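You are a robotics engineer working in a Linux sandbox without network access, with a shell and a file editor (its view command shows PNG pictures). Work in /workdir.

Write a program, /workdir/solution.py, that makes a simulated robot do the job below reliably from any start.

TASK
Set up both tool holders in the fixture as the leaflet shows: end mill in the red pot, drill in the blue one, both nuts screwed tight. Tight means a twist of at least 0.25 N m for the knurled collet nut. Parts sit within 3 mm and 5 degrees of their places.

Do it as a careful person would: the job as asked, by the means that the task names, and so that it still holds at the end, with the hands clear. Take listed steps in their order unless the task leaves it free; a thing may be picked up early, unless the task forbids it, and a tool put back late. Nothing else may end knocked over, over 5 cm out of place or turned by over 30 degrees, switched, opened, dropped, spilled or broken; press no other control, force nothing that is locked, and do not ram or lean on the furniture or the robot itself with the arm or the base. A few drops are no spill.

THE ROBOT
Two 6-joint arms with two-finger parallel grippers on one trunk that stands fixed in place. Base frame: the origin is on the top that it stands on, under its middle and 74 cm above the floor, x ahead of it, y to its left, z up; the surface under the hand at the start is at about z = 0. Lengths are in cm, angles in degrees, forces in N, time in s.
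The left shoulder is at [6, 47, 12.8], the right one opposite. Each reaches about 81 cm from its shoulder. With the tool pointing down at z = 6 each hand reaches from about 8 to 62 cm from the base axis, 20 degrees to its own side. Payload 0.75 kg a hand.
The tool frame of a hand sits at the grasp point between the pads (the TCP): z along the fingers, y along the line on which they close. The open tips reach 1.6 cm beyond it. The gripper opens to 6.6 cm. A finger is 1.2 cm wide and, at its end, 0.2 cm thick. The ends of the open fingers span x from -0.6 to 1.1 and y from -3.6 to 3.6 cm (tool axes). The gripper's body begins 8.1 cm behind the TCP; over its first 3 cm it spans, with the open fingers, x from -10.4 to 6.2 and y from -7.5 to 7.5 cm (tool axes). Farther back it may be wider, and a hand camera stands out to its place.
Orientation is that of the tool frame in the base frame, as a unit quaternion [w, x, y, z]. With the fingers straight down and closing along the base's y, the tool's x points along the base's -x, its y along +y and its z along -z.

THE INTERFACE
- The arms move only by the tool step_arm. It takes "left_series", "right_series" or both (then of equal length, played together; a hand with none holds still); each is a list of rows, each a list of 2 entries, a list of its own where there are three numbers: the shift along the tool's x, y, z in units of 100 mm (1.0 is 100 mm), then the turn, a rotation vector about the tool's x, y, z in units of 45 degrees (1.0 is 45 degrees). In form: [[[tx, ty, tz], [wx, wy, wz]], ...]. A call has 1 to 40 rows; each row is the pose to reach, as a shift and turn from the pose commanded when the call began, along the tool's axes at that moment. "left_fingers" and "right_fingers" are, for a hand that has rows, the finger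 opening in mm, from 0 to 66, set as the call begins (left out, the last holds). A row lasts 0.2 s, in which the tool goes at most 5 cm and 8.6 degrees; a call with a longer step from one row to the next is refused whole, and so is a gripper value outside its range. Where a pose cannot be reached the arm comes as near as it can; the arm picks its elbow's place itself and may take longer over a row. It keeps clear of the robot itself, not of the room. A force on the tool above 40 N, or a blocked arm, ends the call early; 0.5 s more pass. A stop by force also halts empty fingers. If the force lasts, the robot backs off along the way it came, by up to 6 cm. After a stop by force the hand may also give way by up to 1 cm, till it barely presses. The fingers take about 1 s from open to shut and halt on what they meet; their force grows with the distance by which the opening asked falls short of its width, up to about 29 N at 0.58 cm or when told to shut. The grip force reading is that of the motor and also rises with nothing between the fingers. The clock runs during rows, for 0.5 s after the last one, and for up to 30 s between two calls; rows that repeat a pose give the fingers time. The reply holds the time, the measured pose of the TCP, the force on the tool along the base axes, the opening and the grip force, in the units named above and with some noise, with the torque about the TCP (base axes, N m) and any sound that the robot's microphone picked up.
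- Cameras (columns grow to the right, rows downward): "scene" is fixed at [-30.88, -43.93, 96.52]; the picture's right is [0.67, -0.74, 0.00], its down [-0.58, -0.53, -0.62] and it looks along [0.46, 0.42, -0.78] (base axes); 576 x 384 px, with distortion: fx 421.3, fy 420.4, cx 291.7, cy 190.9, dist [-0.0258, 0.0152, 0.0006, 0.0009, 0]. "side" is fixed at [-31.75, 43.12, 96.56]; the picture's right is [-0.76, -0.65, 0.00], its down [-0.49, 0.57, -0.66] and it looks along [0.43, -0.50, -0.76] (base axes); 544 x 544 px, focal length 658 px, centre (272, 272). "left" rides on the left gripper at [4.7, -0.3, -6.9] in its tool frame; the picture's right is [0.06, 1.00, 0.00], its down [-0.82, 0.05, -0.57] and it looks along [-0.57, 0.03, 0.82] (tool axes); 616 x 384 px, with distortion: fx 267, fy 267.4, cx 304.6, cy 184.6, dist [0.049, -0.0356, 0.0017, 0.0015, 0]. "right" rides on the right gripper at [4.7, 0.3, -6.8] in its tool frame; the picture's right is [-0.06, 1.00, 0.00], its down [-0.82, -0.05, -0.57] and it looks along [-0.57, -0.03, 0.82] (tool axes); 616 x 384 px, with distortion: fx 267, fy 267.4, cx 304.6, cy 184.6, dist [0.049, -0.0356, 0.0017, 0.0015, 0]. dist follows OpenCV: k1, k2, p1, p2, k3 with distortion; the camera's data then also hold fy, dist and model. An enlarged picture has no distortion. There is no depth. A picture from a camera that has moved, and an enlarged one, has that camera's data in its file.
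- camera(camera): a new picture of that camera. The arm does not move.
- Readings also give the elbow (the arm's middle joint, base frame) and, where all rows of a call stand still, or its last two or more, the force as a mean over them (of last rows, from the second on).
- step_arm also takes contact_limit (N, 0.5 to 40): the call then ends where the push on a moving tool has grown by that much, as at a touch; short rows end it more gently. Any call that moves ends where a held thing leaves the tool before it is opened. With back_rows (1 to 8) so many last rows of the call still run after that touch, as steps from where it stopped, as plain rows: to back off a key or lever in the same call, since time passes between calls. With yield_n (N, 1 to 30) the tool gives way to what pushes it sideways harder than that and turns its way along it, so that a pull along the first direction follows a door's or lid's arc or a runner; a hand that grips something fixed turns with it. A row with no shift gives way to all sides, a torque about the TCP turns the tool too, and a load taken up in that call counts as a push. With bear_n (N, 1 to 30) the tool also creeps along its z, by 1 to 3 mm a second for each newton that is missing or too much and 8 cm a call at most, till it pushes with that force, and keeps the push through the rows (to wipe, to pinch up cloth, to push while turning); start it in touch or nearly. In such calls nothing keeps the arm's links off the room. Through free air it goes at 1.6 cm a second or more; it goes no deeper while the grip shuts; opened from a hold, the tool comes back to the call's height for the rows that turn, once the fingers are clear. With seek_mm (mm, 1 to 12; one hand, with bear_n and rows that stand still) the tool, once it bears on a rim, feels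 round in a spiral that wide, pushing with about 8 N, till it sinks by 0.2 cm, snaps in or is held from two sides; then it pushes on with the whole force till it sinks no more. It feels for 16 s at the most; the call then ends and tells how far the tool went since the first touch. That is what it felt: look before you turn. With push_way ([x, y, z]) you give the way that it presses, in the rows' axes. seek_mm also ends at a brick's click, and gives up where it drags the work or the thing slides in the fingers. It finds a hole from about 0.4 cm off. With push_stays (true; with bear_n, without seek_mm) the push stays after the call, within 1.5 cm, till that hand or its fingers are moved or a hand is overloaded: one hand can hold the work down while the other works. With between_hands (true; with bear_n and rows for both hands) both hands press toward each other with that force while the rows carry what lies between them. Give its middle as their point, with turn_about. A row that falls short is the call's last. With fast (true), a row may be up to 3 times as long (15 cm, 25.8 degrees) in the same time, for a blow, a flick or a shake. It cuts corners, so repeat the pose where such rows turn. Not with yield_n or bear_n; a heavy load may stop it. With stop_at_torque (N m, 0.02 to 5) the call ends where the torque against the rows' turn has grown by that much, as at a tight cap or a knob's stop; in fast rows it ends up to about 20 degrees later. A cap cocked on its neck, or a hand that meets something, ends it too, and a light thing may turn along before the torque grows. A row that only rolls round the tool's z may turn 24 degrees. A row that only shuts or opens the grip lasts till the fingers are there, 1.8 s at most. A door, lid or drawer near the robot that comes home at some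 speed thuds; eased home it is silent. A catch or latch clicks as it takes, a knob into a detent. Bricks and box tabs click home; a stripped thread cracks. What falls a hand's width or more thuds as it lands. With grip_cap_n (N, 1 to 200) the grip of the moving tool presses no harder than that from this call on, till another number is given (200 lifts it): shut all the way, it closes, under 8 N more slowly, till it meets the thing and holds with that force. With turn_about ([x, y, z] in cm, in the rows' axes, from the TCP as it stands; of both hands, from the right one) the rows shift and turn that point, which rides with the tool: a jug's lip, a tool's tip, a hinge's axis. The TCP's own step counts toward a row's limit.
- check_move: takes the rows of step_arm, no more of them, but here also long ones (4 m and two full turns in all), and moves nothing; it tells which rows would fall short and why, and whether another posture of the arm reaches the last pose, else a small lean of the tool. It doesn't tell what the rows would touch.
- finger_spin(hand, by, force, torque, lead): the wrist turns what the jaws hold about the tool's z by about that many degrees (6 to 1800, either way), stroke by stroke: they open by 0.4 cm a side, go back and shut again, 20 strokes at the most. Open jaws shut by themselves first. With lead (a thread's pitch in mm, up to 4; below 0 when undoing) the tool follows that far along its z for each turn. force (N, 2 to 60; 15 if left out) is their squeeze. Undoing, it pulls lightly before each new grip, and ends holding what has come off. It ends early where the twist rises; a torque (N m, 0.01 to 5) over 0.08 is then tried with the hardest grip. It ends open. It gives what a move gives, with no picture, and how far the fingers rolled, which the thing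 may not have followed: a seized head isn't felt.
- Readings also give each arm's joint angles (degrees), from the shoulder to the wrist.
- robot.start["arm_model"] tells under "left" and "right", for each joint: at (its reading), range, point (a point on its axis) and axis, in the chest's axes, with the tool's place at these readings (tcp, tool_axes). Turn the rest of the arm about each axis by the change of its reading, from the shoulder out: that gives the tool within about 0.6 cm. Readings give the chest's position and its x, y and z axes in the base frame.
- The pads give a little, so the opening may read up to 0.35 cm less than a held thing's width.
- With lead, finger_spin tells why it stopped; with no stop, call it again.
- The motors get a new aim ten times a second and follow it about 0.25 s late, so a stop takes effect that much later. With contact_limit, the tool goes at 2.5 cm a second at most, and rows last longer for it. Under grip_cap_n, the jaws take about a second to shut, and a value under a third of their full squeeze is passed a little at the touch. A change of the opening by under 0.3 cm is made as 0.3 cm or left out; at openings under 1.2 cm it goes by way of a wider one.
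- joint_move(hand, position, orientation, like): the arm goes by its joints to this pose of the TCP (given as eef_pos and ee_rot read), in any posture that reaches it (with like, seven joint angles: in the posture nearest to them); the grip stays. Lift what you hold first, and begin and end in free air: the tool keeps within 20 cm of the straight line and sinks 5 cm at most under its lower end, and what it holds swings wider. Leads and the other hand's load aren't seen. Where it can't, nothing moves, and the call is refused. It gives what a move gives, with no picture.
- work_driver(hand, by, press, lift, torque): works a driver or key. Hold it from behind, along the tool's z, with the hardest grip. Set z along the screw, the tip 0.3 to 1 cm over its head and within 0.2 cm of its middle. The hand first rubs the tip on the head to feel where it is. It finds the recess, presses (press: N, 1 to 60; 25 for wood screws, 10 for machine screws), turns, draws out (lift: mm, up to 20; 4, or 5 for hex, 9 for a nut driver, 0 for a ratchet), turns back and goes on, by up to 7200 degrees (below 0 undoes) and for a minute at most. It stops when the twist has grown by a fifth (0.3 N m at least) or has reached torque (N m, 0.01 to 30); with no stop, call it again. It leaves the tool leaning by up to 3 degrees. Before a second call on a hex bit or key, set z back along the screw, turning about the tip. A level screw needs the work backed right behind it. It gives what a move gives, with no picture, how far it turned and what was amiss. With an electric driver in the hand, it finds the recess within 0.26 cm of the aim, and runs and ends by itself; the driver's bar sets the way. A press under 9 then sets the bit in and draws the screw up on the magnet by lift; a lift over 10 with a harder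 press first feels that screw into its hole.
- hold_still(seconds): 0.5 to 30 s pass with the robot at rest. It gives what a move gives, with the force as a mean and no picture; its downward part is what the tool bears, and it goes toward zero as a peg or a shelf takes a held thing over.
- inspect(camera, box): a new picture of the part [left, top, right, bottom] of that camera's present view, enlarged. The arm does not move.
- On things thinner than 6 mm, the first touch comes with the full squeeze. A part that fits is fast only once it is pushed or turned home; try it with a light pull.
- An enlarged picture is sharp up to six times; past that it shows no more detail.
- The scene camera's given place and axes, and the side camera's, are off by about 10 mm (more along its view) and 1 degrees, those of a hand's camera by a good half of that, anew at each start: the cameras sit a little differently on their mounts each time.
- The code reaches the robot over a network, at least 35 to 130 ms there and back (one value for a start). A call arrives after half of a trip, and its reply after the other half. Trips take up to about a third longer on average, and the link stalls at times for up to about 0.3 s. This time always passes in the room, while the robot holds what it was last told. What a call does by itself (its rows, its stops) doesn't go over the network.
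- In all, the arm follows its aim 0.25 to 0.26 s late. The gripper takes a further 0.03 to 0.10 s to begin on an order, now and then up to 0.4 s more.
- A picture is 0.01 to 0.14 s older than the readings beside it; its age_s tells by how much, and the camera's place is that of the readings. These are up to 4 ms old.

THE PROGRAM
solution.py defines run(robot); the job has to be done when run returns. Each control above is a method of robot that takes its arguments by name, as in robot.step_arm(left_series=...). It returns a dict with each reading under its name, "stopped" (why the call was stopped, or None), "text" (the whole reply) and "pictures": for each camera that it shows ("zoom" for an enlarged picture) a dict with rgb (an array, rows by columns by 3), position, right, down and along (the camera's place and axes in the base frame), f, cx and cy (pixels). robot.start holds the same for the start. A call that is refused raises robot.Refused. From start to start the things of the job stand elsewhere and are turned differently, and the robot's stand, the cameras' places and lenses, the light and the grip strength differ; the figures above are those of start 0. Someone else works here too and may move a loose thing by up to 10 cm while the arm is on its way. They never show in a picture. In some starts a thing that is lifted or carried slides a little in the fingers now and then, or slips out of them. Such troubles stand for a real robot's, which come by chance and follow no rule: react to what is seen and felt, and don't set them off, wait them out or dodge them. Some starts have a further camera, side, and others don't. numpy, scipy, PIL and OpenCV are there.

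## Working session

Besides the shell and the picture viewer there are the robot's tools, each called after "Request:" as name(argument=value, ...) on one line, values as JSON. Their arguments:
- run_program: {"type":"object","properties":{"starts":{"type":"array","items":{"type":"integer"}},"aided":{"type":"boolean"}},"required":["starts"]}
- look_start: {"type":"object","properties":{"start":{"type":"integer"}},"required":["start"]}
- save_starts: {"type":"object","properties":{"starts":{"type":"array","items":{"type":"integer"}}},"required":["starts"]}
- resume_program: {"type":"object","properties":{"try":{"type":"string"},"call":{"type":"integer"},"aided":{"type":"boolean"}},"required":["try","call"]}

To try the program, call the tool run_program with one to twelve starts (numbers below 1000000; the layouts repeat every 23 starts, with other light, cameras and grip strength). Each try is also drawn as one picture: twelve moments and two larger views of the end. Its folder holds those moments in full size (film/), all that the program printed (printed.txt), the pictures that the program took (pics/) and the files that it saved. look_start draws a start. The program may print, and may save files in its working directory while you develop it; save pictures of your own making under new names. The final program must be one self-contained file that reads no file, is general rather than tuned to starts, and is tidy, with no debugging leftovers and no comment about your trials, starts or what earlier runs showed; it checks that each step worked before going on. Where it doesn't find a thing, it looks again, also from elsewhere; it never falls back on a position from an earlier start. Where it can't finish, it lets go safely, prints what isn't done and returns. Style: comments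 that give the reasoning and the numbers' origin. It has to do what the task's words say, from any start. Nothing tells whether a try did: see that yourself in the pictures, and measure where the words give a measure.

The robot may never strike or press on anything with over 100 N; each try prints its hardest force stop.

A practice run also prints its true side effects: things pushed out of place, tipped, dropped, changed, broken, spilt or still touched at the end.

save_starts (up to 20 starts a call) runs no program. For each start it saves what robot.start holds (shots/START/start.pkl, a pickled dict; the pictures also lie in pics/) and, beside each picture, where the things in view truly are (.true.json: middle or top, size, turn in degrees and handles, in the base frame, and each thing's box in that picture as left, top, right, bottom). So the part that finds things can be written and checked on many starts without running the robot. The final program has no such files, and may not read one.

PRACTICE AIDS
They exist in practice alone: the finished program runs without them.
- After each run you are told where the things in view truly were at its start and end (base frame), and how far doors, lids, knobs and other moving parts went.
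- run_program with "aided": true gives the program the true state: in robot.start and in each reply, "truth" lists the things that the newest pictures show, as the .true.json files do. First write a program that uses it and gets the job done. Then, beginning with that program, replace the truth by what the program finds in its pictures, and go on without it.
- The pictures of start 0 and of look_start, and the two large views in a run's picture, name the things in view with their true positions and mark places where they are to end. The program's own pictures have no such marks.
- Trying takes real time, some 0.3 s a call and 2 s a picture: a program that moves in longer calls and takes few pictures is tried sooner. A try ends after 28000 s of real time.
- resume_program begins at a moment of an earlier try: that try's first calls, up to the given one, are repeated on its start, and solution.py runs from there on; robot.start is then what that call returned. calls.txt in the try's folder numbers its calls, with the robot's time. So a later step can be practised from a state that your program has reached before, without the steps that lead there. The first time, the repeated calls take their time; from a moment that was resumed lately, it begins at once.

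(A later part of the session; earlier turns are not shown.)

```bash
cd /workdir; cat src/60_hands*
```

```text
# ---------------------------------------------------------------------------------------------
# Taking parts up, carrying them and putting them down.
# ---------------------------------------------------------------------------------------------

# A way to hold a part: the height on it, its width there, how far the fingertips go past that
# point, how much less it is liked than the best way, where across the pads it lies, and whether
# they close on its ends. The pads' middle is 0.35 cm beside the wrist's axis.
# A holder is held by its flange, at its centre of mass: elsewhere its weight turns it in the pads.
Hold = namedtuple('Hold', 'height width depth cost aside endwise', defaults=[0.35, False])
HOLDS, SPARE_HOLDS = {}, {}  # The spare ones only serve to move a part into the open.
for colour, shank in (('red', 1.2), ('blue', 0.8)):
    HOLDS[colour, 'holder'] = [Hold(8.2, 4.6, 1.0, 0), Hold(8.2, 4.6, 0.6, 1)]
    SPARE_HOLDS[colour, 'holder'] = [
        Hold(7.5, 4.6, 0.6, 2), Hold(8.9, 4.6, 0.6, 3), Hold(5.95, 2.95, 1.2, 5), Hold(6.1, 3.0, 0.7, 6),
        Hold(10.3, 3.2, 0.8, 7), Hold(11.9, 3.2, 0.7, 10), Hold(5.5, 2.8, 0.7, 11)]
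    HOLDS[colour, 'collet'] = [Hold(2.75, 2.53, 0.5, 0)]
    SPARE_HOLDS[colour, 'collet'] = [Hold(1.0, 2.4, 0.5, 3), Hold(1.7, 3.4, 0.4, 6, endwise=True)]
    HOLDS[colour, 'cutter'] = [Hold(3.5, shank, 0.8, 0), Hold(3.5, shank, 0.1, 1)]
    SPARE_HOLDS[colour, 'cutter'] = [Hold(height, shank, 0.15, 4) for height in (1.0, 5.5, 7.2)]
    HOLDS[colour, 'nut'] = [Hold(1.4, 4.12, 0.9, 0)]
    SPARE_HOLDS[colour, 'nut'] = [Hold(0.7, 4.12, 0.7, 3), Hold(1.2, 2.4, 0.2, 6, endwise=True)]
MASSES = {'holder': 0.45, 'collet': 0.05, 'cutter': 0.05, 'nut': 0.1}  # kg, from steel's density
FINGERTIPS = np.array([0.4, 0, 1.6])  # In the tool's frame, when they are shut.
HOVER = 7.0  # From this far off, the fingertips clear every part by 3 cm and the camera sees it.

# The way in, as heights of a part's foot over the table: clear of all that is in the pot, just
# over its own hole, well into that hole, and where it is let go; and how exactly it is lined up.
Way = namedtuple('Way', 'over near entered home tolerance')
WAYS_IN = {'holder': Way(11.2, 11.2, 7.0, 2.9, 0.25), 'collet': Way(16.2, 15.4, 13.4, 12.7, 0.1),
           'cutter': Way(17.8, 16.5, 14.7, 13.8, 0.07), 'nut': Way(21.0, 15.5, 14.5, 14.5, 0.05)}

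Grasp = namedtuple('Grasp', 'arm hold grip opening')


def pad(hold):
    """The point in the tool's frame where the pads meet the part."""
    return np.array([hold.aside, 0, 1.6 - hold.depth])


def grip_for(hold, slant, turn=0.0):
    """A part's pose in the tool's frame. At slant 0 the fingers come from its top end, at 90
    degrees from the side; turn is about its own axis."""
    return (pose(pad(hold)) @ spin(Y, slant - np.pi) @ spin(X, hold.endwise * np.pi / 2)
            @ spin(Z, turn) @ pose(-hold.height * Z))


class Hands(Bench):
    """grasp says how the part in the hand was taken, sits is its pose in the camera's frame and
    alike the pictures that this was read from. failures counts what has gone wrong with the
    present part, and misses how often since it was taken. done lists the parts that were seen
    to be in place, and tight the nuts that were felt to be so."""

    def __init__(self, robot):
        super().__init__(robot)
        self.grasp, self.sits, self.alike = None, None, []
        self.failures, self.misses, self.done, self.tight = 0, 0, [], []

    def over_pot(self, name, z):
        """The pose of a part on its pot's axis, with its lower end at the height z."""
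        return self.things['fixture'].T @ pose((POT_X[name[0]], 0, z))

    # -- planning -----------------------------------------------------------------------------

    def posture(self, arm, name, hold, grip, spare):
        """Joints that hold a part upright over its pot, from which it can go straight down into
        it or up by spare, with their cost. The part may face any way. None and inf for none."""
        top, bottom = WAYS_IN[name[1]].over, WAYS_IN[name[1]].home
        tools = self.over_pot(name, 0) @ spin(Z, np.arange(0, 360, 5) * DEG) @ inverse(grip)
        beyond, high, near, low = (arm.solve(pose(z * Z) @ tools)
                                   for z in (top + spare, top, bottom + 0.7, bottom))
        swing = np.abs(high - low).max(1)
        good = np.flatnonzero(np.isfinite(beyond + near).all(1) & (swing < 40 * DEG))
        if not len(good):
            return None, np.inf
        gaps = arm.clearance(near[good], self.obstacles(name), hold.width + 1.0)
        # Bent wrists and elbows are the more exact, and roll joints should not be near their ends.
        cost = (0.5 * np.abs(high[good][:, [3, 5]]).sum(1) + 2 * swing[good] - 2 * np.minimum(gaps, 1.5)
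                - 2 * np.minimum(high[good][:, [2, 4]], 1).sum(1) + np.where(gaps < 0.5, np.inf, 7))
        return (high[good[cost.argmin()]], cost.min()) if np.isfinite(cost.min()) else (None, np.inf)

    def grasps(self, arm, name, T, holds, slants):
        """The clear ways to pinch a part at T, best first. slants gives each slant's cost."""
        part, others = Thing(KINDS[name].solid, T), self.obstacles(name)
        turn, slant = grid(np.arange(0, 360, 6) * DEG, list(slants)).T
        options = []
        for hold in holds:
            grips = grip_for(hold, slant, turn)
            tools = T @ inverse(grips)
            # Steep fingers are safest, and those that close level lift nothing as they shut.
            cost = (hold.cost + np.tile(list(slants.values()), 60) + np.abs(arm.solve(tools)[:, 5]) / 3
                    + angle_between(tools[:, :3, 2], -Z) / (25 * DEG) + np.abs(tools[:, 2, 1]) * 4)
            for spare, extra in ((2.0, 0), (1.2, 0.6), (0.6, 1.5)):
                options += [(cost[k] + extra, min(hold.width + spare, WIDE_OPEN), hold, grips[k])
                            for k in np.flatnonzero((tools[:, 2, 2] < -0.5) & np.isfinite(cost))]
        options.sort(key=lambda option: option[0])
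        for first in range(0, len(options), 600):
            batch, found = options[first:first + 600], []
            for opening, hold in {option[1:3] for option in batch}:
                costs, grips = map(np.array, zip(*[(o[0], o[3]) for o in batch if o[1:3] == (opening, hold)]))
                low, near, high = (arm.solve(T @ inverse(grips) @ pose(-back * Z))
                                   for back in (0, 0.8, HOVER))
                room = arm.clearance(near, others, opening)
                clear = (room > 0.2) & (np.abs(high - low).max(1) < 40 * DEG)
                # Round a thin part, the fingertips may go right down to the table.
                floor = min(0.15 * (hold.width - 1), 0.4)
                for qs, things, gape, least in ((low, others, opening, 0.1), (high, others, opening, 1.2),
                                                (low, [part], hold.width + 0.3, 0.1)):
                    if clear.any():
                        gaps = arm.gaps(qs[clear], things, gape)
                        clear[clear] = (gaps[0] > floor) & (gaps[1:].min(0) > least)
                costs += 4 * np.maximum(1 - room, 0)
                found += [(costs[k], Grasp(arm, hold, grips[k], opening)) for k in np.flatnonzero(clear)]
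            yield from (grasp for _, grasp in sorted(found, key=lambda item: item[0])[:20])

    def lift_path(self, grasp, name, T):
        """Joint waypoints that raise a part from T till it is 1.5 cm clear of everything, or None.
        Near the wall lamp or the ends of its reach, the arm may have to tilt the hand as it rises
        or draw it back; but what is deep in a hole has to come straight up."""
        arm, others, tool = grasp.arm, self.obstacles(name), T @ inverse(grasp.grip)
        point = place(tool, pad(grasp.hold))
        sideways = np.cross(Z, unit(point - arm.shoulder[:3, 3]))
        for tilt, way in ((0, Z), (15, Z), (-15, Z), (0, unit(Z - tool[:3, 2]))):
            rises = np.outer(np.arange(16), way)
            skin = place(pose(rises) @ T, KINDS[name].solid.skin)
            gaps = np.min([thing.gap(skin).min(1) for thing in others], 0)
            rises = rises[1:max(4, 1 + np.argmax(np.r_[gaps[:-1] > 1.5, True]))]
            turns = spin(sideways, tilt * DEG * np.linspace(0, 1, len(rises)))
            qs = arm.solve(pose(rises) @ about(point, turns) @ tool)
            if np.isfinite(qs).all() and np.abs(np.diff(qs, axis=0)).max() < 12 * DEG:
                clear = arm.clearance(qs, others, grasp.hold.width) > np.minimum(0.1 * rises[:, 2], 1)
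                if clear.all() and (way is Z or gaps.min() > -0.4):
                    return qs
            if gaps[1] < -0.4:
                break
        return None

    def nearer_first(self, name):
        return sorted((self.left, self.right), key=lambda arm: -arm.sign * self.things[name].T[1, 3])

    def choose(self, name, direct):
        """The best grasp of the nearer arm that has one, or None.

        The part keeps its slant in the hand, so with direct the hand must be able to take on that
        slant at the pot."""
        # After a failure, chance has a say, so that the same grasp is not tried over and over.
        T, holds = self.things[name].T, [hold._replace(cost=hold.cost + self.failures * RNG.random())
                                         for hold in HOLDS[name] + ([] if direct else SPARE_HOLDS[name])]
        for arm in self.nearer_first(name):
            slants = {}
            # Slanted by over 30 degrees toward its own side, the camera would look past the pot.
            span = (-170, 181) if not direct else (-70, 71) if name[1] == 'holder' else (-70, 31)
            for slant in np.arange(*span, 10) * DEG:
                # Along a holder, a finger could sink into one of its slots.
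                if name[1] != 'holder' or abs(wrap(slant, np.pi)) > 35 * DEG:
                    # A part that is taken from its lower end cannot be turned over in the same go.
                    cost = self.slant_cost(arm, name, slant) if direct else 8 * (abs(slant) > 145 * DEG)
                    slants[slant] = cost + self.failures * RNG.random()
            for grasp in self.grasps(arm, name, T, holds, slants):
                if self.lift_path(grasp, name, T) is not None:
                    return grasp
        return None

    def slant_cost(self, arm, name, slant):
        """How awkward a slant is at the pot. Near -33 degrees the camera sees a part end on."""
        hold = HOLDS[name][0]
        # The part may slide in the grip, so 1.5 cm of reach is kept in hand.
        cost = self.posture(arm, name, hold, grip_for(hold, slant), 1.5)[1] / 2 + abs(slant) / (25 * DEG)
        return cost + 3 * max(0, 1 - abs(slant + 33 * DEG) / (30 * DEG)) + (slant > 0 and name[1] == 'holder')

    # -- taking up ----------------------------------------------------------------------------

    def confirm(self, view, name):
        """Sharpen a part's pose from a near view. False if it is no longer there."""
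        thing, others = self.things[name], self.known(name)
        view.expect([TABLE] + others)
        upright = thing.T[2, 2] > 0.9999
        spread = np.diag([0.25, 0.25] + ([0.03, 0.002, 0.002, 0.2] if upright else [0.08, 0.03, 0.03, 0.04]))
        guess, score = polish(thing.solid, thing.T @ turns_of(thing.solid), [view], spread)
        fit = Fit(thing.solid, guess, [view], others, spread)
        there = fit.support > 0.4 and score > 0.2 and np.linalg.norm(fit.T[:3, 3] - thing.T[:3, 3]) < 1.0
        if there:
            thing.T = fit.T if upright else self.at_rest(name, fit.T)
        return there

    def hover(self, arm, name, tool, opening):
        """Go to just short of a pose at a part, and look once more. Returns the pose as corrected."""
        thing, before = self.things[name], self.things[name].T
        self.travel(self.use(arm), arm.solve(tool @ pose(-HOVER * Z)), opening=opening)
        self.views.clear()
        if not self.confirm(self.look(arm), name):
            raise Stuck(f'the {describe(name)} is no longer where it was')
        self.views.clear()
        # The hand follows the part's axis, but not its turn about that axis, which does not matter.
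        return pose(thing.T[:3, 3]) @ aligning(before[:3, 2], thing.T[:3, 2]) @ pose(-before[:3, 3]) @ tool

    def close_in(self, arm, name, tool, point):
        """From there, go on along the fingers, till a point on them is just where the pose has it."""
        near = tool @ pose(-(HOVER - 1) * Z)
        self.move(arm, np.vstack([arm.line(near), arm.line(tool @ pose(-0.2 * Z), near)]), 7, free=False)
        if arm.settle(point, place(tool, point), 0.15) > 0.3:
            raise Stuck(f'the fingers did not get down to the {describe(name)}')

    def take(self, grasp, name):
        """Go down round a part, shut the fingers and lift."""
        arm, thing = grasp.arm, self.things[name]
        self.grasp, before, tool = grasp, thing.T, thing.T @ inverse(grasp.grip)
        self.close_in(arm, name, self.hover(arm, name, tool, grasp.opening), pad(grasp.hold))
        # A cutter on the table is too thin to go by the calibration, so the fingertips touch down.
        if name[1] == 'cutter' and arm.altitude < 0.6:
            self.touch_down(arm, arm.altitude + 0.4)
            arm.relax()  # Pressed on the table, they would stick as they shut.
            thing.T = pose(min(arm.altitude, 0.3) * Z) @ thing.T
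        self.grip(grasp, name)
        path = self.lift_path(self.grasp, name, arm.tool @ self.held[name])
        self.move(arm, self.lift_path(grasp, name, before) if path is None else path, 8, free=False)
        self.measure(arm, name)

    def grip(self, grasp, name):
        """Shut the fingers on the part between them."""
        arm, hold, thing = grasp.arm, grasp.hold, self.things[name]
        arm.fingers(0)
        # The pads give by up to 0.35 cm, and across its slots a flange is 0.3 cm narrower.
        if not max(hold.width - 0.75, 0.3) < arm.opening < max(hold.width, 2 * thing.solid.high[1]) + 0.25:
            raise Stuck(f'the fingers missed the {describe(name)}')
        # The pads centre the part and square it to themselves.
        grip = inverse(arm.tool) @ thing.T
        square = unit(grip[:3, 2] * (Y if hold.endwise else X + Z))
        grip = about(pad(hold), aligning(grip[:3, 2], square)) @ grip
        grip[1, 3] -= place(grip, hold.height * Z)[1]
        self.held[name], self.grasp, self.alike, self.misses = grip, grasp._replace(grip=grip), [], 0
        arm.carry(MASSES[name[1]])

    # -- in the hand --------------------------------------------------------------------------

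    def measure(self, arm, name):
        """See how the part sits in the fingers. One picture can mislead, as steel mirrors what is
        round it; so the first two that show the part alike are read together, and that reading
        stands till a picture shows that it has shifted."""
        if arm.opening < 0.5 * self.grasp.hold.width:
            self.let_go(arm)
            raise Stuck(f'the {describe(name)} slipped out of the fingers')
        view, thing = self.look(arm), self.things[name]
        thing.T = view.tool @ self.held[name]
        view.expect([TABLE] + self.known(name))
        if not (self.alike and view.repeats(self.alike[-1], thing)):
            self.alike, self.grasp = [], self.grasp._replace(grip=self.held[name])
        if len(self.alike) < 2:
            self.alike.append(view)
            self.sits = inverse(view.T) @ self.pose_in_hand(name, [one.as_if(view) for one in self.alike])
        thing.T, self.held[name] = view.T @ self.sits, arm.mount @ self.sits
        return view

    def pose_in_hand(self, name, views):
        """A part can only slide and swing between the pads, and mostly does neither; so the
        farther a pose is from the one before, the better it has to fit."""
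        solid, others, tool = KINDS[name].solid, self.known(name), views[-1].tool
        grip, hinge = self.grasp.grip, pad(self.grasp.hold)
        height = place(inverse(grip), hinge)[2]
        slides = np.linspace(-2.5, 2.5, 51)
        slides = slides[np.abs(height - slides - solid.middle[2]) < solid.middle[2] + 0.3]
        swings = np.arange(-90, 91, 3) * DEG
        across, along, swing = grid(np.linspace(-0.4, 0.4, 5), np.r_[0, slides], swings).T
        shifts = pose(np.outer(along, Z) + np.outer(across, np.cross(grip[1, :3], Z)))
        poses = tool @ about(hinge, spin(Y, swing)) @ grip @ shifts
        doubt = across ** 2 * (2.5 if name[1] == 'cutter' else 1) + 0.05 * np.abs(along) + 0.2 * np.abs(swing)
        scores, guesses = 2 * rate(solid, poses, views, 6) / len(views) - doubt, [(tool @ grip, -0.1)]
        for _ in range(4):
            k = scores.argmax()
            guesses.append((poses[k], doubt[k]))
            scores[(np.abs(swing - swing[k]) < 4 * DEG) & (np.abs(along - along[k]) < 0.15)] = -np.inf
        play = np.array([0.1, 0.03, 0.1, 0.005, 1.5 * DEG, 0.005])
        fits = [Fit(solid, T, views, others, freedom(solid, T, tool @ pose(hinge), play), (4, 3, 2, 2))
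                for T, _ in guesses]
        return likeliest(solid, fits, views, [doubt for _, doubt in guesses]).T

    def let_go(self, arm):
        """Open a little first, so that a round part comes to rest between the fingers."""
        self.held.clear()
        self.views.clear()
        arm.fingers(arm.opening + 0.35)
        arm.fingers(min(self.grasp.hold.width + 1.0, WIDE_OPEN))
        arm.carry(0.0)

    def line_up(self, arm, name, z, tolerance, aside=(0, 0, 0)):
        """By sight, bring the held part upright over its pot, its foot no lower than z."""
        for _ in range(4):
            # Part and fingers may hide the fixture; one look from aside then has to do. A holder,
            # with 1 cm of play, does not need even that.
            if not self.measure(arm, name).anchored and name[1] != 'holder' and not self.misses:
                raise Unanchored('the fixture is not to be seen where it was')
            T = self.things[name].T
            foot = self.over_pot(name, max(z, T[2, 3]))[:3, 3] + aside
            if np.linalg.norm(T[:3, 3] - foot) < 0.5 and angle_between(T[:3, 2], Z) < 1.5 * DEG:
                break
            path = arm.line(pose(foot) @ aligning(T[:3, 2], Z) @ pose(-T[:3, 3]) @ arm.tool)
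            if np.isfinite(path).all():
                self.move(arm, path, 5, free=False)
        if arm.settle(self.held[name][:3, 3], foot, tolerance, 0.05) > 2 * tolerance + 0.05:
            raise Stuck(f'the {describe(name)} cannot be lined up')

    def lower(self, arm, by, speed=5):
        """Go straight down (up, for less than 0). Returns how far short of that the hand stops."""
        goal = pose(-by * Z) @ arm.tool
        self.move(arm, arm.line(goal), speed, free=False)
        return arm.tool[2, 3] - goal[2, 3]

    def touch_down(self, arm, most):
        """Go down till the hand bears on the table. Near its own foot the arm presses with 40 N a
        centimetre, so the steps are short. In free air, friction reads as 7 N at most."""
        for _ in range(int(np.ceil(most / 0.15))):
            if arm.borne < 10:
                self.lower(arm, 0.15, 2)

    def withdraw(self, arm):
        """Back off along the fingers, or more steeply if that keeps the arm farther from things."""
        options = []
        for rise in (0, 0.5, 1.5, 10):
            path = arm.line(pose(HOVER * unit(rise * Z - arm.tool[:3, 2])) @ arm.tool)
            reached = np.isfinite(path[:, 0])
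            if reached.any():
                crowding = (np.maximum(1.5 - arm.gaps(path[reached], self.known()), 0) ** 2).mean(1).sum()
                options.append((crowding + 0.1 * len(options) - reached.mean(), path[reached]))
        if options:
            self.move(arm, min(options, key=lambda option: option[0])[1], 10, free=False)

    def put_down(self, arm, name):
        """Set the held part on a free piece of table, if possible where it is easily taken up again.

        A collet or a nut stands there if it is in line with the hand; all else is laid down."""
        solid, grip, others = KINDS[name].solid, self.held[name], self.obstacles()
        slant = np.pi / 2 if self.grasp.hold.endwise else np.arctan2(-grip[0, 2], -grip[2, 2])
        # Tilted by over 40 degrees, the hand's body would touch the table.
        squat = name[1] in ('collet', 'nut')
        if squat and not 42 * DEG < abs(slant) < 145 * DEG:
            level, regrip = spin(Y, np.pi - wrap(slant, np.pi)) @ grip, grip
        else:
            # A long part lets the hand stay steeper, as it swings flat when its end touches down.
            tilt = (40 if squat else 25) * DEG
            swung = np.copysign(np.clip(abs(slant), np.pi / 2 - tilt, np.pi / 2 + tilt), slant)
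            grip = about(pad(self.grasp.hold), spin(Y, swung - slant)) @ grip
            level = spin(Y, np.pi - swung + np.copysign(np.pi / 2, swung)) @ grip
            regrip = grip_for(HOLDS[name][-1], -60 * DEG, -heading(level[2, :3]))
        level[:3, 3] -= place(level, solid.middle)
        level[2, 3] += sunk(solid, level)
        spots = some(TABLE_TOP[(np.abs(TABLE_TOP - (20, 20 * arm.sign)) < (24, 22)).all(1)], 2500)
        poses = pose(np.insert(spots, 2, 0, axis=1)) @ spin(Z, RNG.uniform(0, 2 * np.pi, len(spots))) @ level
        axis = place(poses, np.outer(np.linspace(0, solid.high[2], 5), Z))
        room = np.min([thing.gap(axis).min(1) for thing in others], 0) - solid.high[1]
        for grips in ([grip, regrip], [grip]):
            tools = poses[:, None] @ inverse(np.array(grips))
            # Raised by 3 cm or more, the hand should have that much room all round.
            stops = [pose(HOVER * Z) @ tools, tools @ pose(-HOVER * Z), pose(3 * Z) @ tools, tools]
            qs = arm.solve(np.stack(stops, 1))
            cost = effort(arm.q, qs[:, 0, 0]) - np.minimum(room, 6)
            for k in np.argsort(cost):
                if room[k] > 2 and np.isfinite(qs[k]).all() and (
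                        arm.gaps(qs[k, :3].reshape(-1, 6), others, WIDE_OPEN)[1:] > 2.5).all():
                    self.travel(arm, qs[k, 0, 0], 15)
                    self.measure(arm, name)
                    return self.set_down(arm, name, poses[k])
        raise Stuck(f'there is no room to put the {describe(name)} down')

    def set_down(self, arm, name, T):
        """Lower the held part till it lies as in T. If it has swung in the fingers, the end that
        touches the table first stays there while the hand goes on along an arc."""
        thing, point = self.things[name], place(arm.tool, pad(self.grasp.hold))
        skin = place(thing.T, thing.solid.skin)
        lowest = skin[skin[:, 2].argmin()]
        lever = point - lowest
        height = max(place(T, self.grasp.hold.height * Z)[2], point[2] - arm.altitude)
        heights = np.linspace(max(lever[2], height), height, 6)
        run = np.sqrt(np.maximum(lever @ lever - heights ** 2, 0)) - np.linalg.norm(lever[:2])
        shifts = np.outer(np.maximum(run, 0), unit(lever * (1, 1, 0))) + np.outer(heights - point[2], Z)
        tools = pose(shifts) @ arm.tool
        with suppress(Stuck):
            self.move(arm, np.vstack([arm.line(tools[0]), arm.solve(tools)]), 6, free=False, contact_limit=30)
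            self.touch_down(arm, 0.4)
        # After a stop near the table, the part is down sooner than it seemed.
        if arm.tool[2, 3] > tools[0, 2, 3] + 2.5:
            raise Stuck(f'the {describe(name)} cannot be put down there')
        thing.T = pose(shifts[-1] * (1, 1, 0)) @ T
        self.let_go(arm)
        self.withdraw(arm)

    # -- making room --------------------------------------------------------------------------

    def strokes(self, name, count=6000):
        """Level strokes, drawn by chance, that push a part toward more room: where the fingertips
        begin, how they go, and the cost. Those that meet it low and in its middle do so best."""
        part, others = self.things[name], self.obstacles(name)
        radius, length = part.solid.high[1:]
        ways, along = rotate(spin(Z, RNG.uniform(0, 2 * np.pi, count)), X), RNG.uniform(-0.4, 0.4, count)
        aims = part.middle + np.outer(along * length, part.T[:3, 2])
        aims[:, 2] += radius * RNG.uniform(-0.5, 0.8, count)
        backs = aims[:, None] - ways[:, None] * np.arange(0, length + 2, 0.15)[:, None]
        starts = backs[np.arange(count), (part.gap(backs) > RNG.uniform(0.3, 1.0, (count, 1))).argmax(1)]
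        shifts = ways * RNG.uniform(3, 8, (count, 1))
        axis = place(part.T, np.outer(np.linspace(0.15, 0.85, 4) * length, Z))
        gaps = np.min([thing.gap(axis + shifts[:, None, None] * np.linspace(0, 1, 5)[:, None, None])
                       for thing in others], 0).min(2) - radius
        lever = np.abs(np.cross(aims - part.middle, ways)[:, 2]) / length
        cost = (4 * lever + 3 * np.maximum(aims[:, 2] - part.middle[2], 0) / radius
                - np.minimum(gaps[:, -1], 4) + np.linalg.norm(shifts, axis=1) / 3)
        # The part must not be driven into anything, nor to within 8 cm of the table's edge.
        good = ((part.gap(aims) < -0.15 * radius) & (gaps.min(1) > min(gaps[0, 0], 0) - 0.1)
                & (gaps[:, -1] > min(gaps[0, 0], 0) + 0.5) & (TABLE.solid.low + 8 < aims + shifts)[:, :2].all(1))
        return starts[good], shifts[good], cost[good]

    def stroke_for(self, arm, name):
        """The best stroke that an arm can make with shut fingers, as its first pose and its shift."""
        part, others, (starts, shifts, cost) = self.things[name], self.obstacles(name), self.strokes(name)
        attitudes = RNG.uniform(-1, 1, (3, len(cost))) * [[40], [40], [160]] * DEG
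        tools = pose(starts) @ tool_attitude(arm, starts, *attitudes) @ pose(-FINGERTIPS)
        qs = arm.solve(np.stack([tools @ pose(-HOVER * Z), tools] + [
            pose(share * shifts) @ tools for share in (0.25, 0.5, 1)], 1))
        good = np.flatnonzero(np.abs(np.diff(qs, axis=1)).max((1, 2)) < 30 * DEG)
        for stop, things, opening, least in ((1, [part], 0, 0.1), (1, others, 0, 0.15), (2, others, 0, 0.15),
                                             (3, others, 0, 0.3), (4, others, 0, 0.3), (0, others, 4, 1.2)):
            if len(good):
                gaps = arm.gaps(qs[good, stop], things, opening)
                cost[good] += np.maximum(0.6 - gaps[1:].min(0), 0)
                good = good[(gaps[0] > 0.1) & (gaps[1:].min(0) > least)]
        return [(tools[k], shifts[k]) for k in good[np.argsort(cost[good])[:1]]]

    def push_out(self, name):
        """Push a part that the fingers cannot get round into the open."""
        for arm in self.nearer_first(name):
            for tool, shift in self.stroke_for(arm, name):
                # The fingers are opened for the look, as they would hide the part.
                self.grasp = Grasp(arm, None, None, 0.0)
                tool = self.hover(arm, name, tool, 4.0)
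                arm.fingers(0)
                self.close_in(arm, name, tool, FINGERTIPS)
                self.things[name].T = pose(shift) @ self.things[name].T
                self.move(arm, arm.line(pose(shift) @ tool), 2.5, free=False)
                self.withdraw(arm)
                return self.find(name)
        raise Stuck(f'the fingers cannot get at the {describe(name)}')

    def hindrances(self, name):
        """A part itself; then the loose parts near it, if without these it could be taken."""
        yield name
        things = self.things
        apart = {other: np.linalg.norm(thing.middle - things[name].middle) for other, thing in things.items()
                 if other in HOLDS and other not in self.done + [name]}
        near = [other for other in sorted(apart, key=apart.get) if apart[other] < 11]
        self.things = {other: thing for other, thing in things.items() if other not in near}
        helps, self.things = near and self.choose(name, False), things
        yield from near if helps else ()

    def fetch(self, name):
        """Take a part so that it can be put in its place. If need be, it is first moved into the
        open, or the loose parts round it are moved away."""
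        for _ in range(6):
            grasp = self.choose(name, True)
            if grasp is not None:
                return self.take(grasp, name)
            for other in self.hindrances(name):
                grasp = self.choose(other, False)
                if grasp is not None:
                    self.take(grasp, other)
                    self.put_down(grasp.arm, other)
                    self.find(other)
                    break
            else:
                self.push_out(name)
        raise Stuck(f'the {describe(name)} cannot be taken up as it should')
```

```bash
cd /workdir; cat src/70_job*
```

```text
# ---------------------------------------------------------------------------------------------
# The job.
# ---------------------------------------------------------------------------------------------

# Heights of a part's lower end over the table when it is in place, and the highest at which it
# counts as put in: a holder may still rest on the keys, a nut on the start of its thread.
SEATS = {'holder': (1.9, 3.1), 'collet': (12.6, 12.95), 'cutter': (11.4, 12.0), 'nut': (13.8, 15.1)}
ON_KEYS = 2.7  # The same height, for a holder whose slots have not found the keys.
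IN_POT = np.diag([0.15, 0.15, 0.1, 0.03, 0.03, 0.06])  # How far a part there may be off a guess.
BY_NOSE = Hold(11.9, 3.2, 1.2, 0)
BY_KNURL = Hold(1.0, 4.12, 0.9, 0, aside=0.0)  # To be spun, a nut has to be on the wrist's axis.
# N m. 0.25 is asked for; the readings include 0.08 of the wrist's friction and scatter by 0.04.
ENOUGH, AMPLE = 0.37, 0.48


class Job(Hands):
    """Each step is checked before the next is begun, and done again where it has failed."""

    # -- checking -----------------------------------------------------------------------------

    def height(self, name):
        return self.things[name].T[2, 3]

    def off_axis(self, name):
        return np.linalg.norm((self.things[name].middle - self.over_pot(name, 0)[:3, 3])[:2])

    def stands(self, name, highest, lean=9 * DEG):
        """Whether a part, as last seen, is upright on its pot's axis and no higher than that."""
        upright = angle_between(self.things[name].T[:3, 2], Z) < lean
        return upright and self.off_axis(name) < 0.7 and self.height(name) < highest

    def slot_angle(self, name, T):
        """How far the slots of a holder at T are turned from its pot's keys."""
        return wrap(heading((inverse(self.over_pot(name, 0)) @ T)[:3, 0]), np.pi)

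    def seated(self, name):
        """A holder that rests on both keys stands 0.9 cm too high; on one, it leans by 4 degrees.
        Over them, its slots have 2 degrees of play, and their turn is seen to within 5."""
        return self.stands(name, 2.2, 2 * DEG) and abs(self.slot_angle(name, self.things[name].T)) < 8 * DEG

    def inspect(self, name):
        """Look at a part's pot from two sides. True if the part is in it."""
        solid, (lowest, highest) = KINDS[name].solid, SEATS[name[1]]
        thing = self.things[name] = Thing(solid, self.over_pot(name, min(self.height(name), highest)))
        if solid is HOLDER:
            views = self.look_down_on(name)
        else:
            views = [self.look_over(self.use(self.right), name, (), 30 * DEG)]
            views.append(self.look_over(self.right, name, views, 30 * DEG))
        others = self.known(name)
        for view in views:
            view.place()
            view.expect([TABLE] + others)
        # A holder is much of a colour with the pot behind it, so its edges decide.
        if solid is HOLDER:
            fit = self.fit_holder(name, views)
            thing.T = fit.T
            return fit.support > 0.5 and self.stands(name, highest)
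        poses = np.array([self.over_pot(name, z) for z in np.arange(lowest - 0.3, highest + 2.5, 0.1)])
        guess, score = polish(solid, poses[np.argsort(-rate(solid, poses, views, 5))[:4]], views, IN_POT)
        thing.T = Fit(solid, guess, views, others, IN_POT, (4, 2, 2)).T
        # The other parts rate 0.55 or more in two views and agree in colour; an empty place under 0.3.
        share = agreement(solid, np.array([thing.T] * len(views)), views, KINDS[name].mark)
        return score > 0.4 and share > -0.2 and self.stands(name, highest)

    def look_down_on(self, name):
        """Two pictures from above a pot, a quarter turn apart: one of them shows a holder's slot."""
        views, tools = [], self.turning_plan(name, BY_NOSE, np.arange(0, 360, 15) * DEG, 90 * DEG)[1]
        for tool in tools[[0, -1]]:
            self.travel(self.right, self.right.solve(tool @ pose(-HOVER * Z)), opening=WIDE_OPEN)
            views.append(self.look(self.right))
        return views

    def fit_holder(self, name, views):
        """From above, a holder's height and turn show in few edges, and a wrong pose has nearly as
        many as the right one. So both heights, and each turn, are given fits of their own."""
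        def best(poses):
            fits = [Fit(HOLDER, T, views, self.known(name), IN_POT, (4, 2, 2)) for T in poses]
            return max(fits, key=lambda fit: fit.count * (fit.support - 0.35))

        poses, turns = [], turns_of(HOLDER)
        for z in (SEATS['holder'][0], ON_KEYS):
            T = best(polish(HOLDER, self.over_pot(name, z) @ turns, views, IN_POT)[0] @ turns).T
            poses += [T, polish(HOLDER, T[None], views, IN_POT)[0]]
        return best(poses)

    # -- putting parts in ---------------------------------------------------------------------

    def lower_to(self, name, z, speed, most=0.9):
        """Lower the held part till its foot is at z. Returns how far short of that it stops.

        Slack in the joints accounts for up to 0.6 cm. What lands on a rim stops shorter still,
        and the soft arm then presses with some 10 N a centimetre."""
        arm = self.grasp.arm
        short = self.lower(arm, (arm.tool @ self.held[name])[2, 3] - z, speed)
        if short > most:
            raise Stuck(f'the {describe(name)} did not go in')
        return short

    def guess_aside(self, arm, name):
        """A cutter has about a millimetre of play. After misses, the aim goes out on a spiral,
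        which is drawn out along the line of sight, as the camera judges distance worst."""
        aside = rotate(spin(Z, 2.4 * self.misses), 0.09 * np.sqrt(self.misses) * X)
        sight = rotate(arm.tool, unit(self.held[name][:3, 3] - arm.mount[:3, 3])) * (1, 1, 0)
        return aside * (1 - 0.6 * sight @ sight) + 2.2 * sight * (sight @ aside)

    def insert(self, name):
        """Carry the held part over its pot, line it up, feel and see that it enters, and let go."""
        arm, way = self.grasp.arm, WAYS_IN[name[1]]
        q = self.posture(arm, name, self.grasp.hold, self.held[name], 0.3)[0]
        if q is None:
            self.put_down(arm, name)
            raise Stuck(f'the {describe(name)} cannot be held over its pot like that')
        self.travel(arm, q, 15)
        self.line_up(arm, name, way.over, 0.25)
        friction = np.inf
        if way.near < way.over:
            self.lower_to(name, way.near, 3)
            friction = arm.borne
            self.line_up(arm, name, way.near, way.tolerance, self.guess_aside(arm, name))
        self.lower_to(name, way.entered, 2)
        # A cutter on the rim gives way in the pads; but it bears 11 N or more beyond the friction.
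        if name[1] == 'cutter' and arm.borne > friction + 7:
            raise Stuck(f'the {describe(name)} did not go in')
        if way.home < way.entered:
            self.lower_to(name, way.home, 3, 1.4)
        self.measure(arm, name)
        if not self.stands(name, way.home + 1.6):
            raise Stuck(f'the {describe(name)} has not gone in straight')
        self.let_go(arm)
        self.withdraw(arm)

    # -- turning ------------------------------------------------------------------------------

    def turning_plan(self, name, hold, ends, sweep):
        """Poses of the right hand, from above on a part in its pot, along a clockwise sweep that
        ends at the best of these angles to the keys; and before them the room that the arm has."""
        arm, plans = self.use(self.right), []
        others = [thing for key, thing in self.things.items() if key[0] != name[0]] + ROOM
        for end in ends:
            turns = spin(Z, end + np.linspace(sweep, 0, 14))
            tools = self.over_pot(name, self.height(name)) @ turns @ inverse(grip_for(hold, 0))
            qs = arm.solve(np.concatenate([[tools[0] @ pose(-HOVER * Z)], tools]))
            if np.isfinite(qs).all() and np.abs(np.diff(qs, axis=0)).max() < 40 * DEG:
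                room = arm.clearance(qs, others, hold.width + 1.4).min()
                plans.append((np.abs(qs[:, 5]).max() - 3 * min(room, 1.5), room, tools))
        if not plans:
            raise Stuck(f'the right hand cannot turn the {describe(name)}')
        return min(plans, key=lambda plan: plan[0])[1:]

    def reach_round(self, name, hold, tool):
        """Bring the right hand's open fingers down round a part in its pot."""
        arm, fixture = self.right, self.things['fixture'].T
        self.grasp = Grasp(arm, hold, grip_for(hold, 0), hold.width + 1.4)
        self.travel(arm, arm.solve(tool @ pose(-HOVER * Z)), opening=self.grasp.opening)
        if not self.look(arm).anchored:
            raise Unanchored('the fixture is not to be seen where it was')
        if np.abs(self.things['fixture'].T - fixture).max() > 0.1:
            raise Stuck('the fixture has moved')
        self.move(arm, arm.line(tool), 5, free=False)
        if arm.settle(pad(hold), place(tool, pad(hold)), 0.08) > 0.3:
            raise Stuck(f'the fingers did not get down to the {describe(name)}')

    def seat_holder(self, name):
        """Lift a holder off the keys, turn its slots over them and set it down.

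        The slots have 1 mm of play, the taper on the keys 2.5 mm: merely twisted, a holder catches
        on one key and wedges. So the pads close across the slots and centre it."""
        arm, thing = self.right, self.things[name]
        z = ON_KEYS if self.height(name) > 2.2 else SEATS['holder'][0]
        thing.T, lift = pose((z - self.height(name)) * Z) @ thing.T, pose((ON_KEYS + 0.7 - z) * Z)
        tools = self.turning_plan(name, BY_NOSE, (0, np.pi), self.slot_angle(name, thing.T))[1]
        self.reach_round(name, BY_NOSE, tools[0])
        self.grip(self.grasp, name)
        self.move(arm, arm.solve(lift @ np.concatenate([tools[:1], tools])), 5, free=False)
        view = self.look(arm)
        hinge = view.tool @ pose(pad(BY_NOSE))
        spread = freedom(HOLDER, thing.T, hinge, np.array([0.15, 0.03, 0.15, 0.01, 3 * DEG, 3 * DEG]))
        T = Fit(HOLDER, thing.T, [view], self.known(name), spread).T
        self.held[name] = inverse(view.tool) @ T
        arm.nudge(np.eye(6)[5] * self.slot_angle(name, T))
        self.lower_to(name, 3.1, 2)
        slots = 7.3  # Their lower end, over the holder's foot.
        arm.settle(place(self.held[name], slots * Z), self.over_pot(name, 3.1 + slots)[:3, 3], 0.04, 0.05)
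        # If it lands on the keys after all, small twists to and fro find the slots.
        if self.lower_to(name, SEATS['holder'][0] - 0.1, 2, np.inf) > 0.5:
            for turn in (5, -10, 13, -16, 8):
                arm.roll(turn * DEG, 2 * DEG)
                if (arm.tool @ self.held[name])[2, 3] < 2.2:
                    break
        thing.T = arm.tool @ self.held[name]
        self.let_go(arm)
        self.withdraw(arm)

    def tighten(self, name):
        """Screw a nut down, stroke by stroke. Its thread is 7 mm long, with a pitch of 1.5 mm.

        A stop on torque acts 0.3 s late and the fixture is loose, so the strokes are slow."""
        arm = self.right
        for sweep in np.array([234, 180, 130, 80]) * DEG:
            room, tools = self.turning_plan(name, BY_KNURL, np.arange(0, 360, 15) * DEG, sweep)
            if room > 0.8:
                break
        self.reach_round(name, BY_KNURL, tools[0])
        start, snug, twists = arm.q[5], False, []
        for _ in range(int(8 * 2 * np.pi / sweep) + 4):
            arm.fingers(0, 200 if snug else 14)
            if not -0.4 < arm.opening - BY_KNURL.width < 0.25:
                raise Stuck(f'the fingers missed the {describe(name)}')
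            if snug:
                twists.append(self.twist_home(arm))
                snug = twists[-1] > 0.2
                if max(twists) > (AMPLE if len(twists) < 4 else ENOUGH):
                    print(f'the {describe(name)} holds {max(twists):.2f} N m by the reading')
                    self.tight.append(name)
                    break
            else:
                arm.roll(sweep, 6.5 * DEG, stop_at_torque=0.15)
                snug = bool(arm.reply['stopped'])
            arm.roll(start - arm.q[5], wait=3, opening=self.grasp.opening)
            # A weak grip slides on the knurl. Set 2 mm off the middle, the pads' edges bite into it.
            point = pad(BY_KNURL) - 0.2 * X * (snug and len(twists) > 0)
            if arm.settle(point, place(tools[0], pad(BY_KNURL)), 0.1) > 0.4:
                raise Stuck(f'the hand has strayed from the {describe(name)}')
        arm.fingers(self.grasp.opening)
        self.withdraw(arm)
        if name not in self.tight:
            raise Stuck(f'the {describe(name)} does not get tight')

    def twist_home(self, arm):
        """Turn on a degree at a time, till the twist is ample. Returns the most that was held.

        The pads slide on the knurl's ridges and bite between them, so it may take 45 degrees.
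        If the fingers close by 3 mm meanwhile, they are slipping off the nut's side."""
        twists, best = [0, 0], 0
        while len(twists) < 47 and best <= AMPLE and arm.opening > BY_KNURL.width - 0.3:
            twists.append(arm.roll(1 * DEG))
            best = max(best, np.mean(twists[-3:]))
        return best

    # -- keeping on ---------------------------------------------------------------------------

    def get_clear(self):
        """Lift what is held away from all else, and see how it sits; or take empty fingers away."""
        arm = self.active
        for name in list(self.held):
            arm.fingers(0)
            T = self.things[name].T = arm.tool @ self.held[name]
            skin = place(T, KINDS[name].solid.skin)
            if min(thing.gap(skin).min() for thing in self.known(name) + [TABLE]) < 1.2:
                path = self.lift_path(self.grasp._replace(grip=self.held[name]), name, T)
                if arm.opening > 0.5 * self.grasp.hold.width and path is not None:
                    self.move(arm, path, 5, free=False)
            self.measure(arm, name)
        if self.grasp and not self.held and arm.clearance(arm.q[None], self.known())[0] < 1.5:
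            arm.fingers(max(self.grasp.opening, arm.opening))
            self.withdraw(arm)

    def recover(self, name, trouble):
        """After a step has failed, get clear and look again at whatever is in doubt."""
        self.get_clear()
        if isinstance(trouble, Unanchored):
            views = []
            while len(views) < 3 and not any(view.anchored for view in views):
                views.append(self.look_at_fixture(self.active, views))
        for held in list(self.held):
            if held != name or self.misses >= (10 if name[1] == 'cutter' else 4):
                self.put_down(self.active, held)
        if not self.held and (name not in self.things or self.off_axis(name) > 4):
            self.find(name)

    def advance(self, name):
        """Take the next step with a part."""
        if name not in self.things:
            return self.find(name)
        if name in self.held:
            return self.insert(name)
        if self.off_axis(name) < 4:
            if not (self.inspect(name) or self.inspect(name)):
                self.find(name)
            elif name[1] == 'holder' and not self.seated(name):
                return self.seat_holder(name)
            elif name[1] == 'nut' and name not in self.tight:
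                return self.tighten(name)
            else:
                return self.done.append(name)
        return self.fetch(name)

    def install(self, name):
        """Keep on with a part till it is seen to be in place, or seems beyond saving."""
        self.failures, trouble = 0, None
        for _ in range(24):
            try:
                if trouble:
                    self.recover(name, trouble)
                self.advance(name)
                trouble = None
            except Stuck as error:
                print(error)
                trouble, self.failures, self.misses = error, self.failures + (not self.held), self.misses + 1
            if name in self.done or isinstance(trouble, Lost) or self.failures > 6:
                break
        self.free_hand()

    def free_hand(self):
        """Put down what is still held."""
        for _ in range(3):
            with suppress(Stuck):
                self.get_clear()
                for name in list(self.held):
                    self.put_down(self.active, name)
                return

    def survey(self):
        """Calibrate both arms, and find everything before anything is touched."""
        for arm in (self.right, self.left):
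            self.get_bearings(self.use(arm))
        parts = [(colour, part) for part in ('collet', 'cutter', 'nut') for colour in POT_X]
        for name in ['leaflet', 'stand', ('red', 'holder'), ('blue', 'holder'), 'board'] + parts:
            with suppress(Stuck):
                self.find(name)

    def assemble(self):
        """The leaflet's steps in their order. The left arm reaches the farther pot first, while
        the nearer one is still empty. The holders are alike, so the handier one goes first."""
        colours = sorted(POT_X, key=lambda colour: -np.linalg.norm(
            (self.over_pot((colour,), 0) - self.left.shoulder)[:3, 3]))
        first, second = ((colour, 'holder') for colour in colours)
        if first in self.things and second in self.things and self.choose(first, True) is None:
            self.things[first], self.things[second] = self.things[second], self.things[first]
        # What fails at first is tried once more, when the bench is emptier.
        for _ in range(2):
            ready = colours
            for part in SEATS:
                for colour in ready:
                    if not self.held and (colour, part) not in self.done:
                        self.install((colour, part))
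                ready = [colour for colour in ready if (colour, part) in self.done]


def run(robot):
    job = Job(robot)
    try:
        job.survey()
        job.assemble()
    except (Stuck, robot.Refused) as trouble:
        print(trouble)
    with suppress(robot.Refused):
        job.free_hand()
        for arm in (job.right, job.left):
            with suppress(Stuck):
                job.park(arm)
    missing = [describe(name) for name in product(POT_X, SEATS) if name not in job.done]
    print('Not done: ' + ', '.join(missing) if missing else 'Both tool holders are set up.')
```

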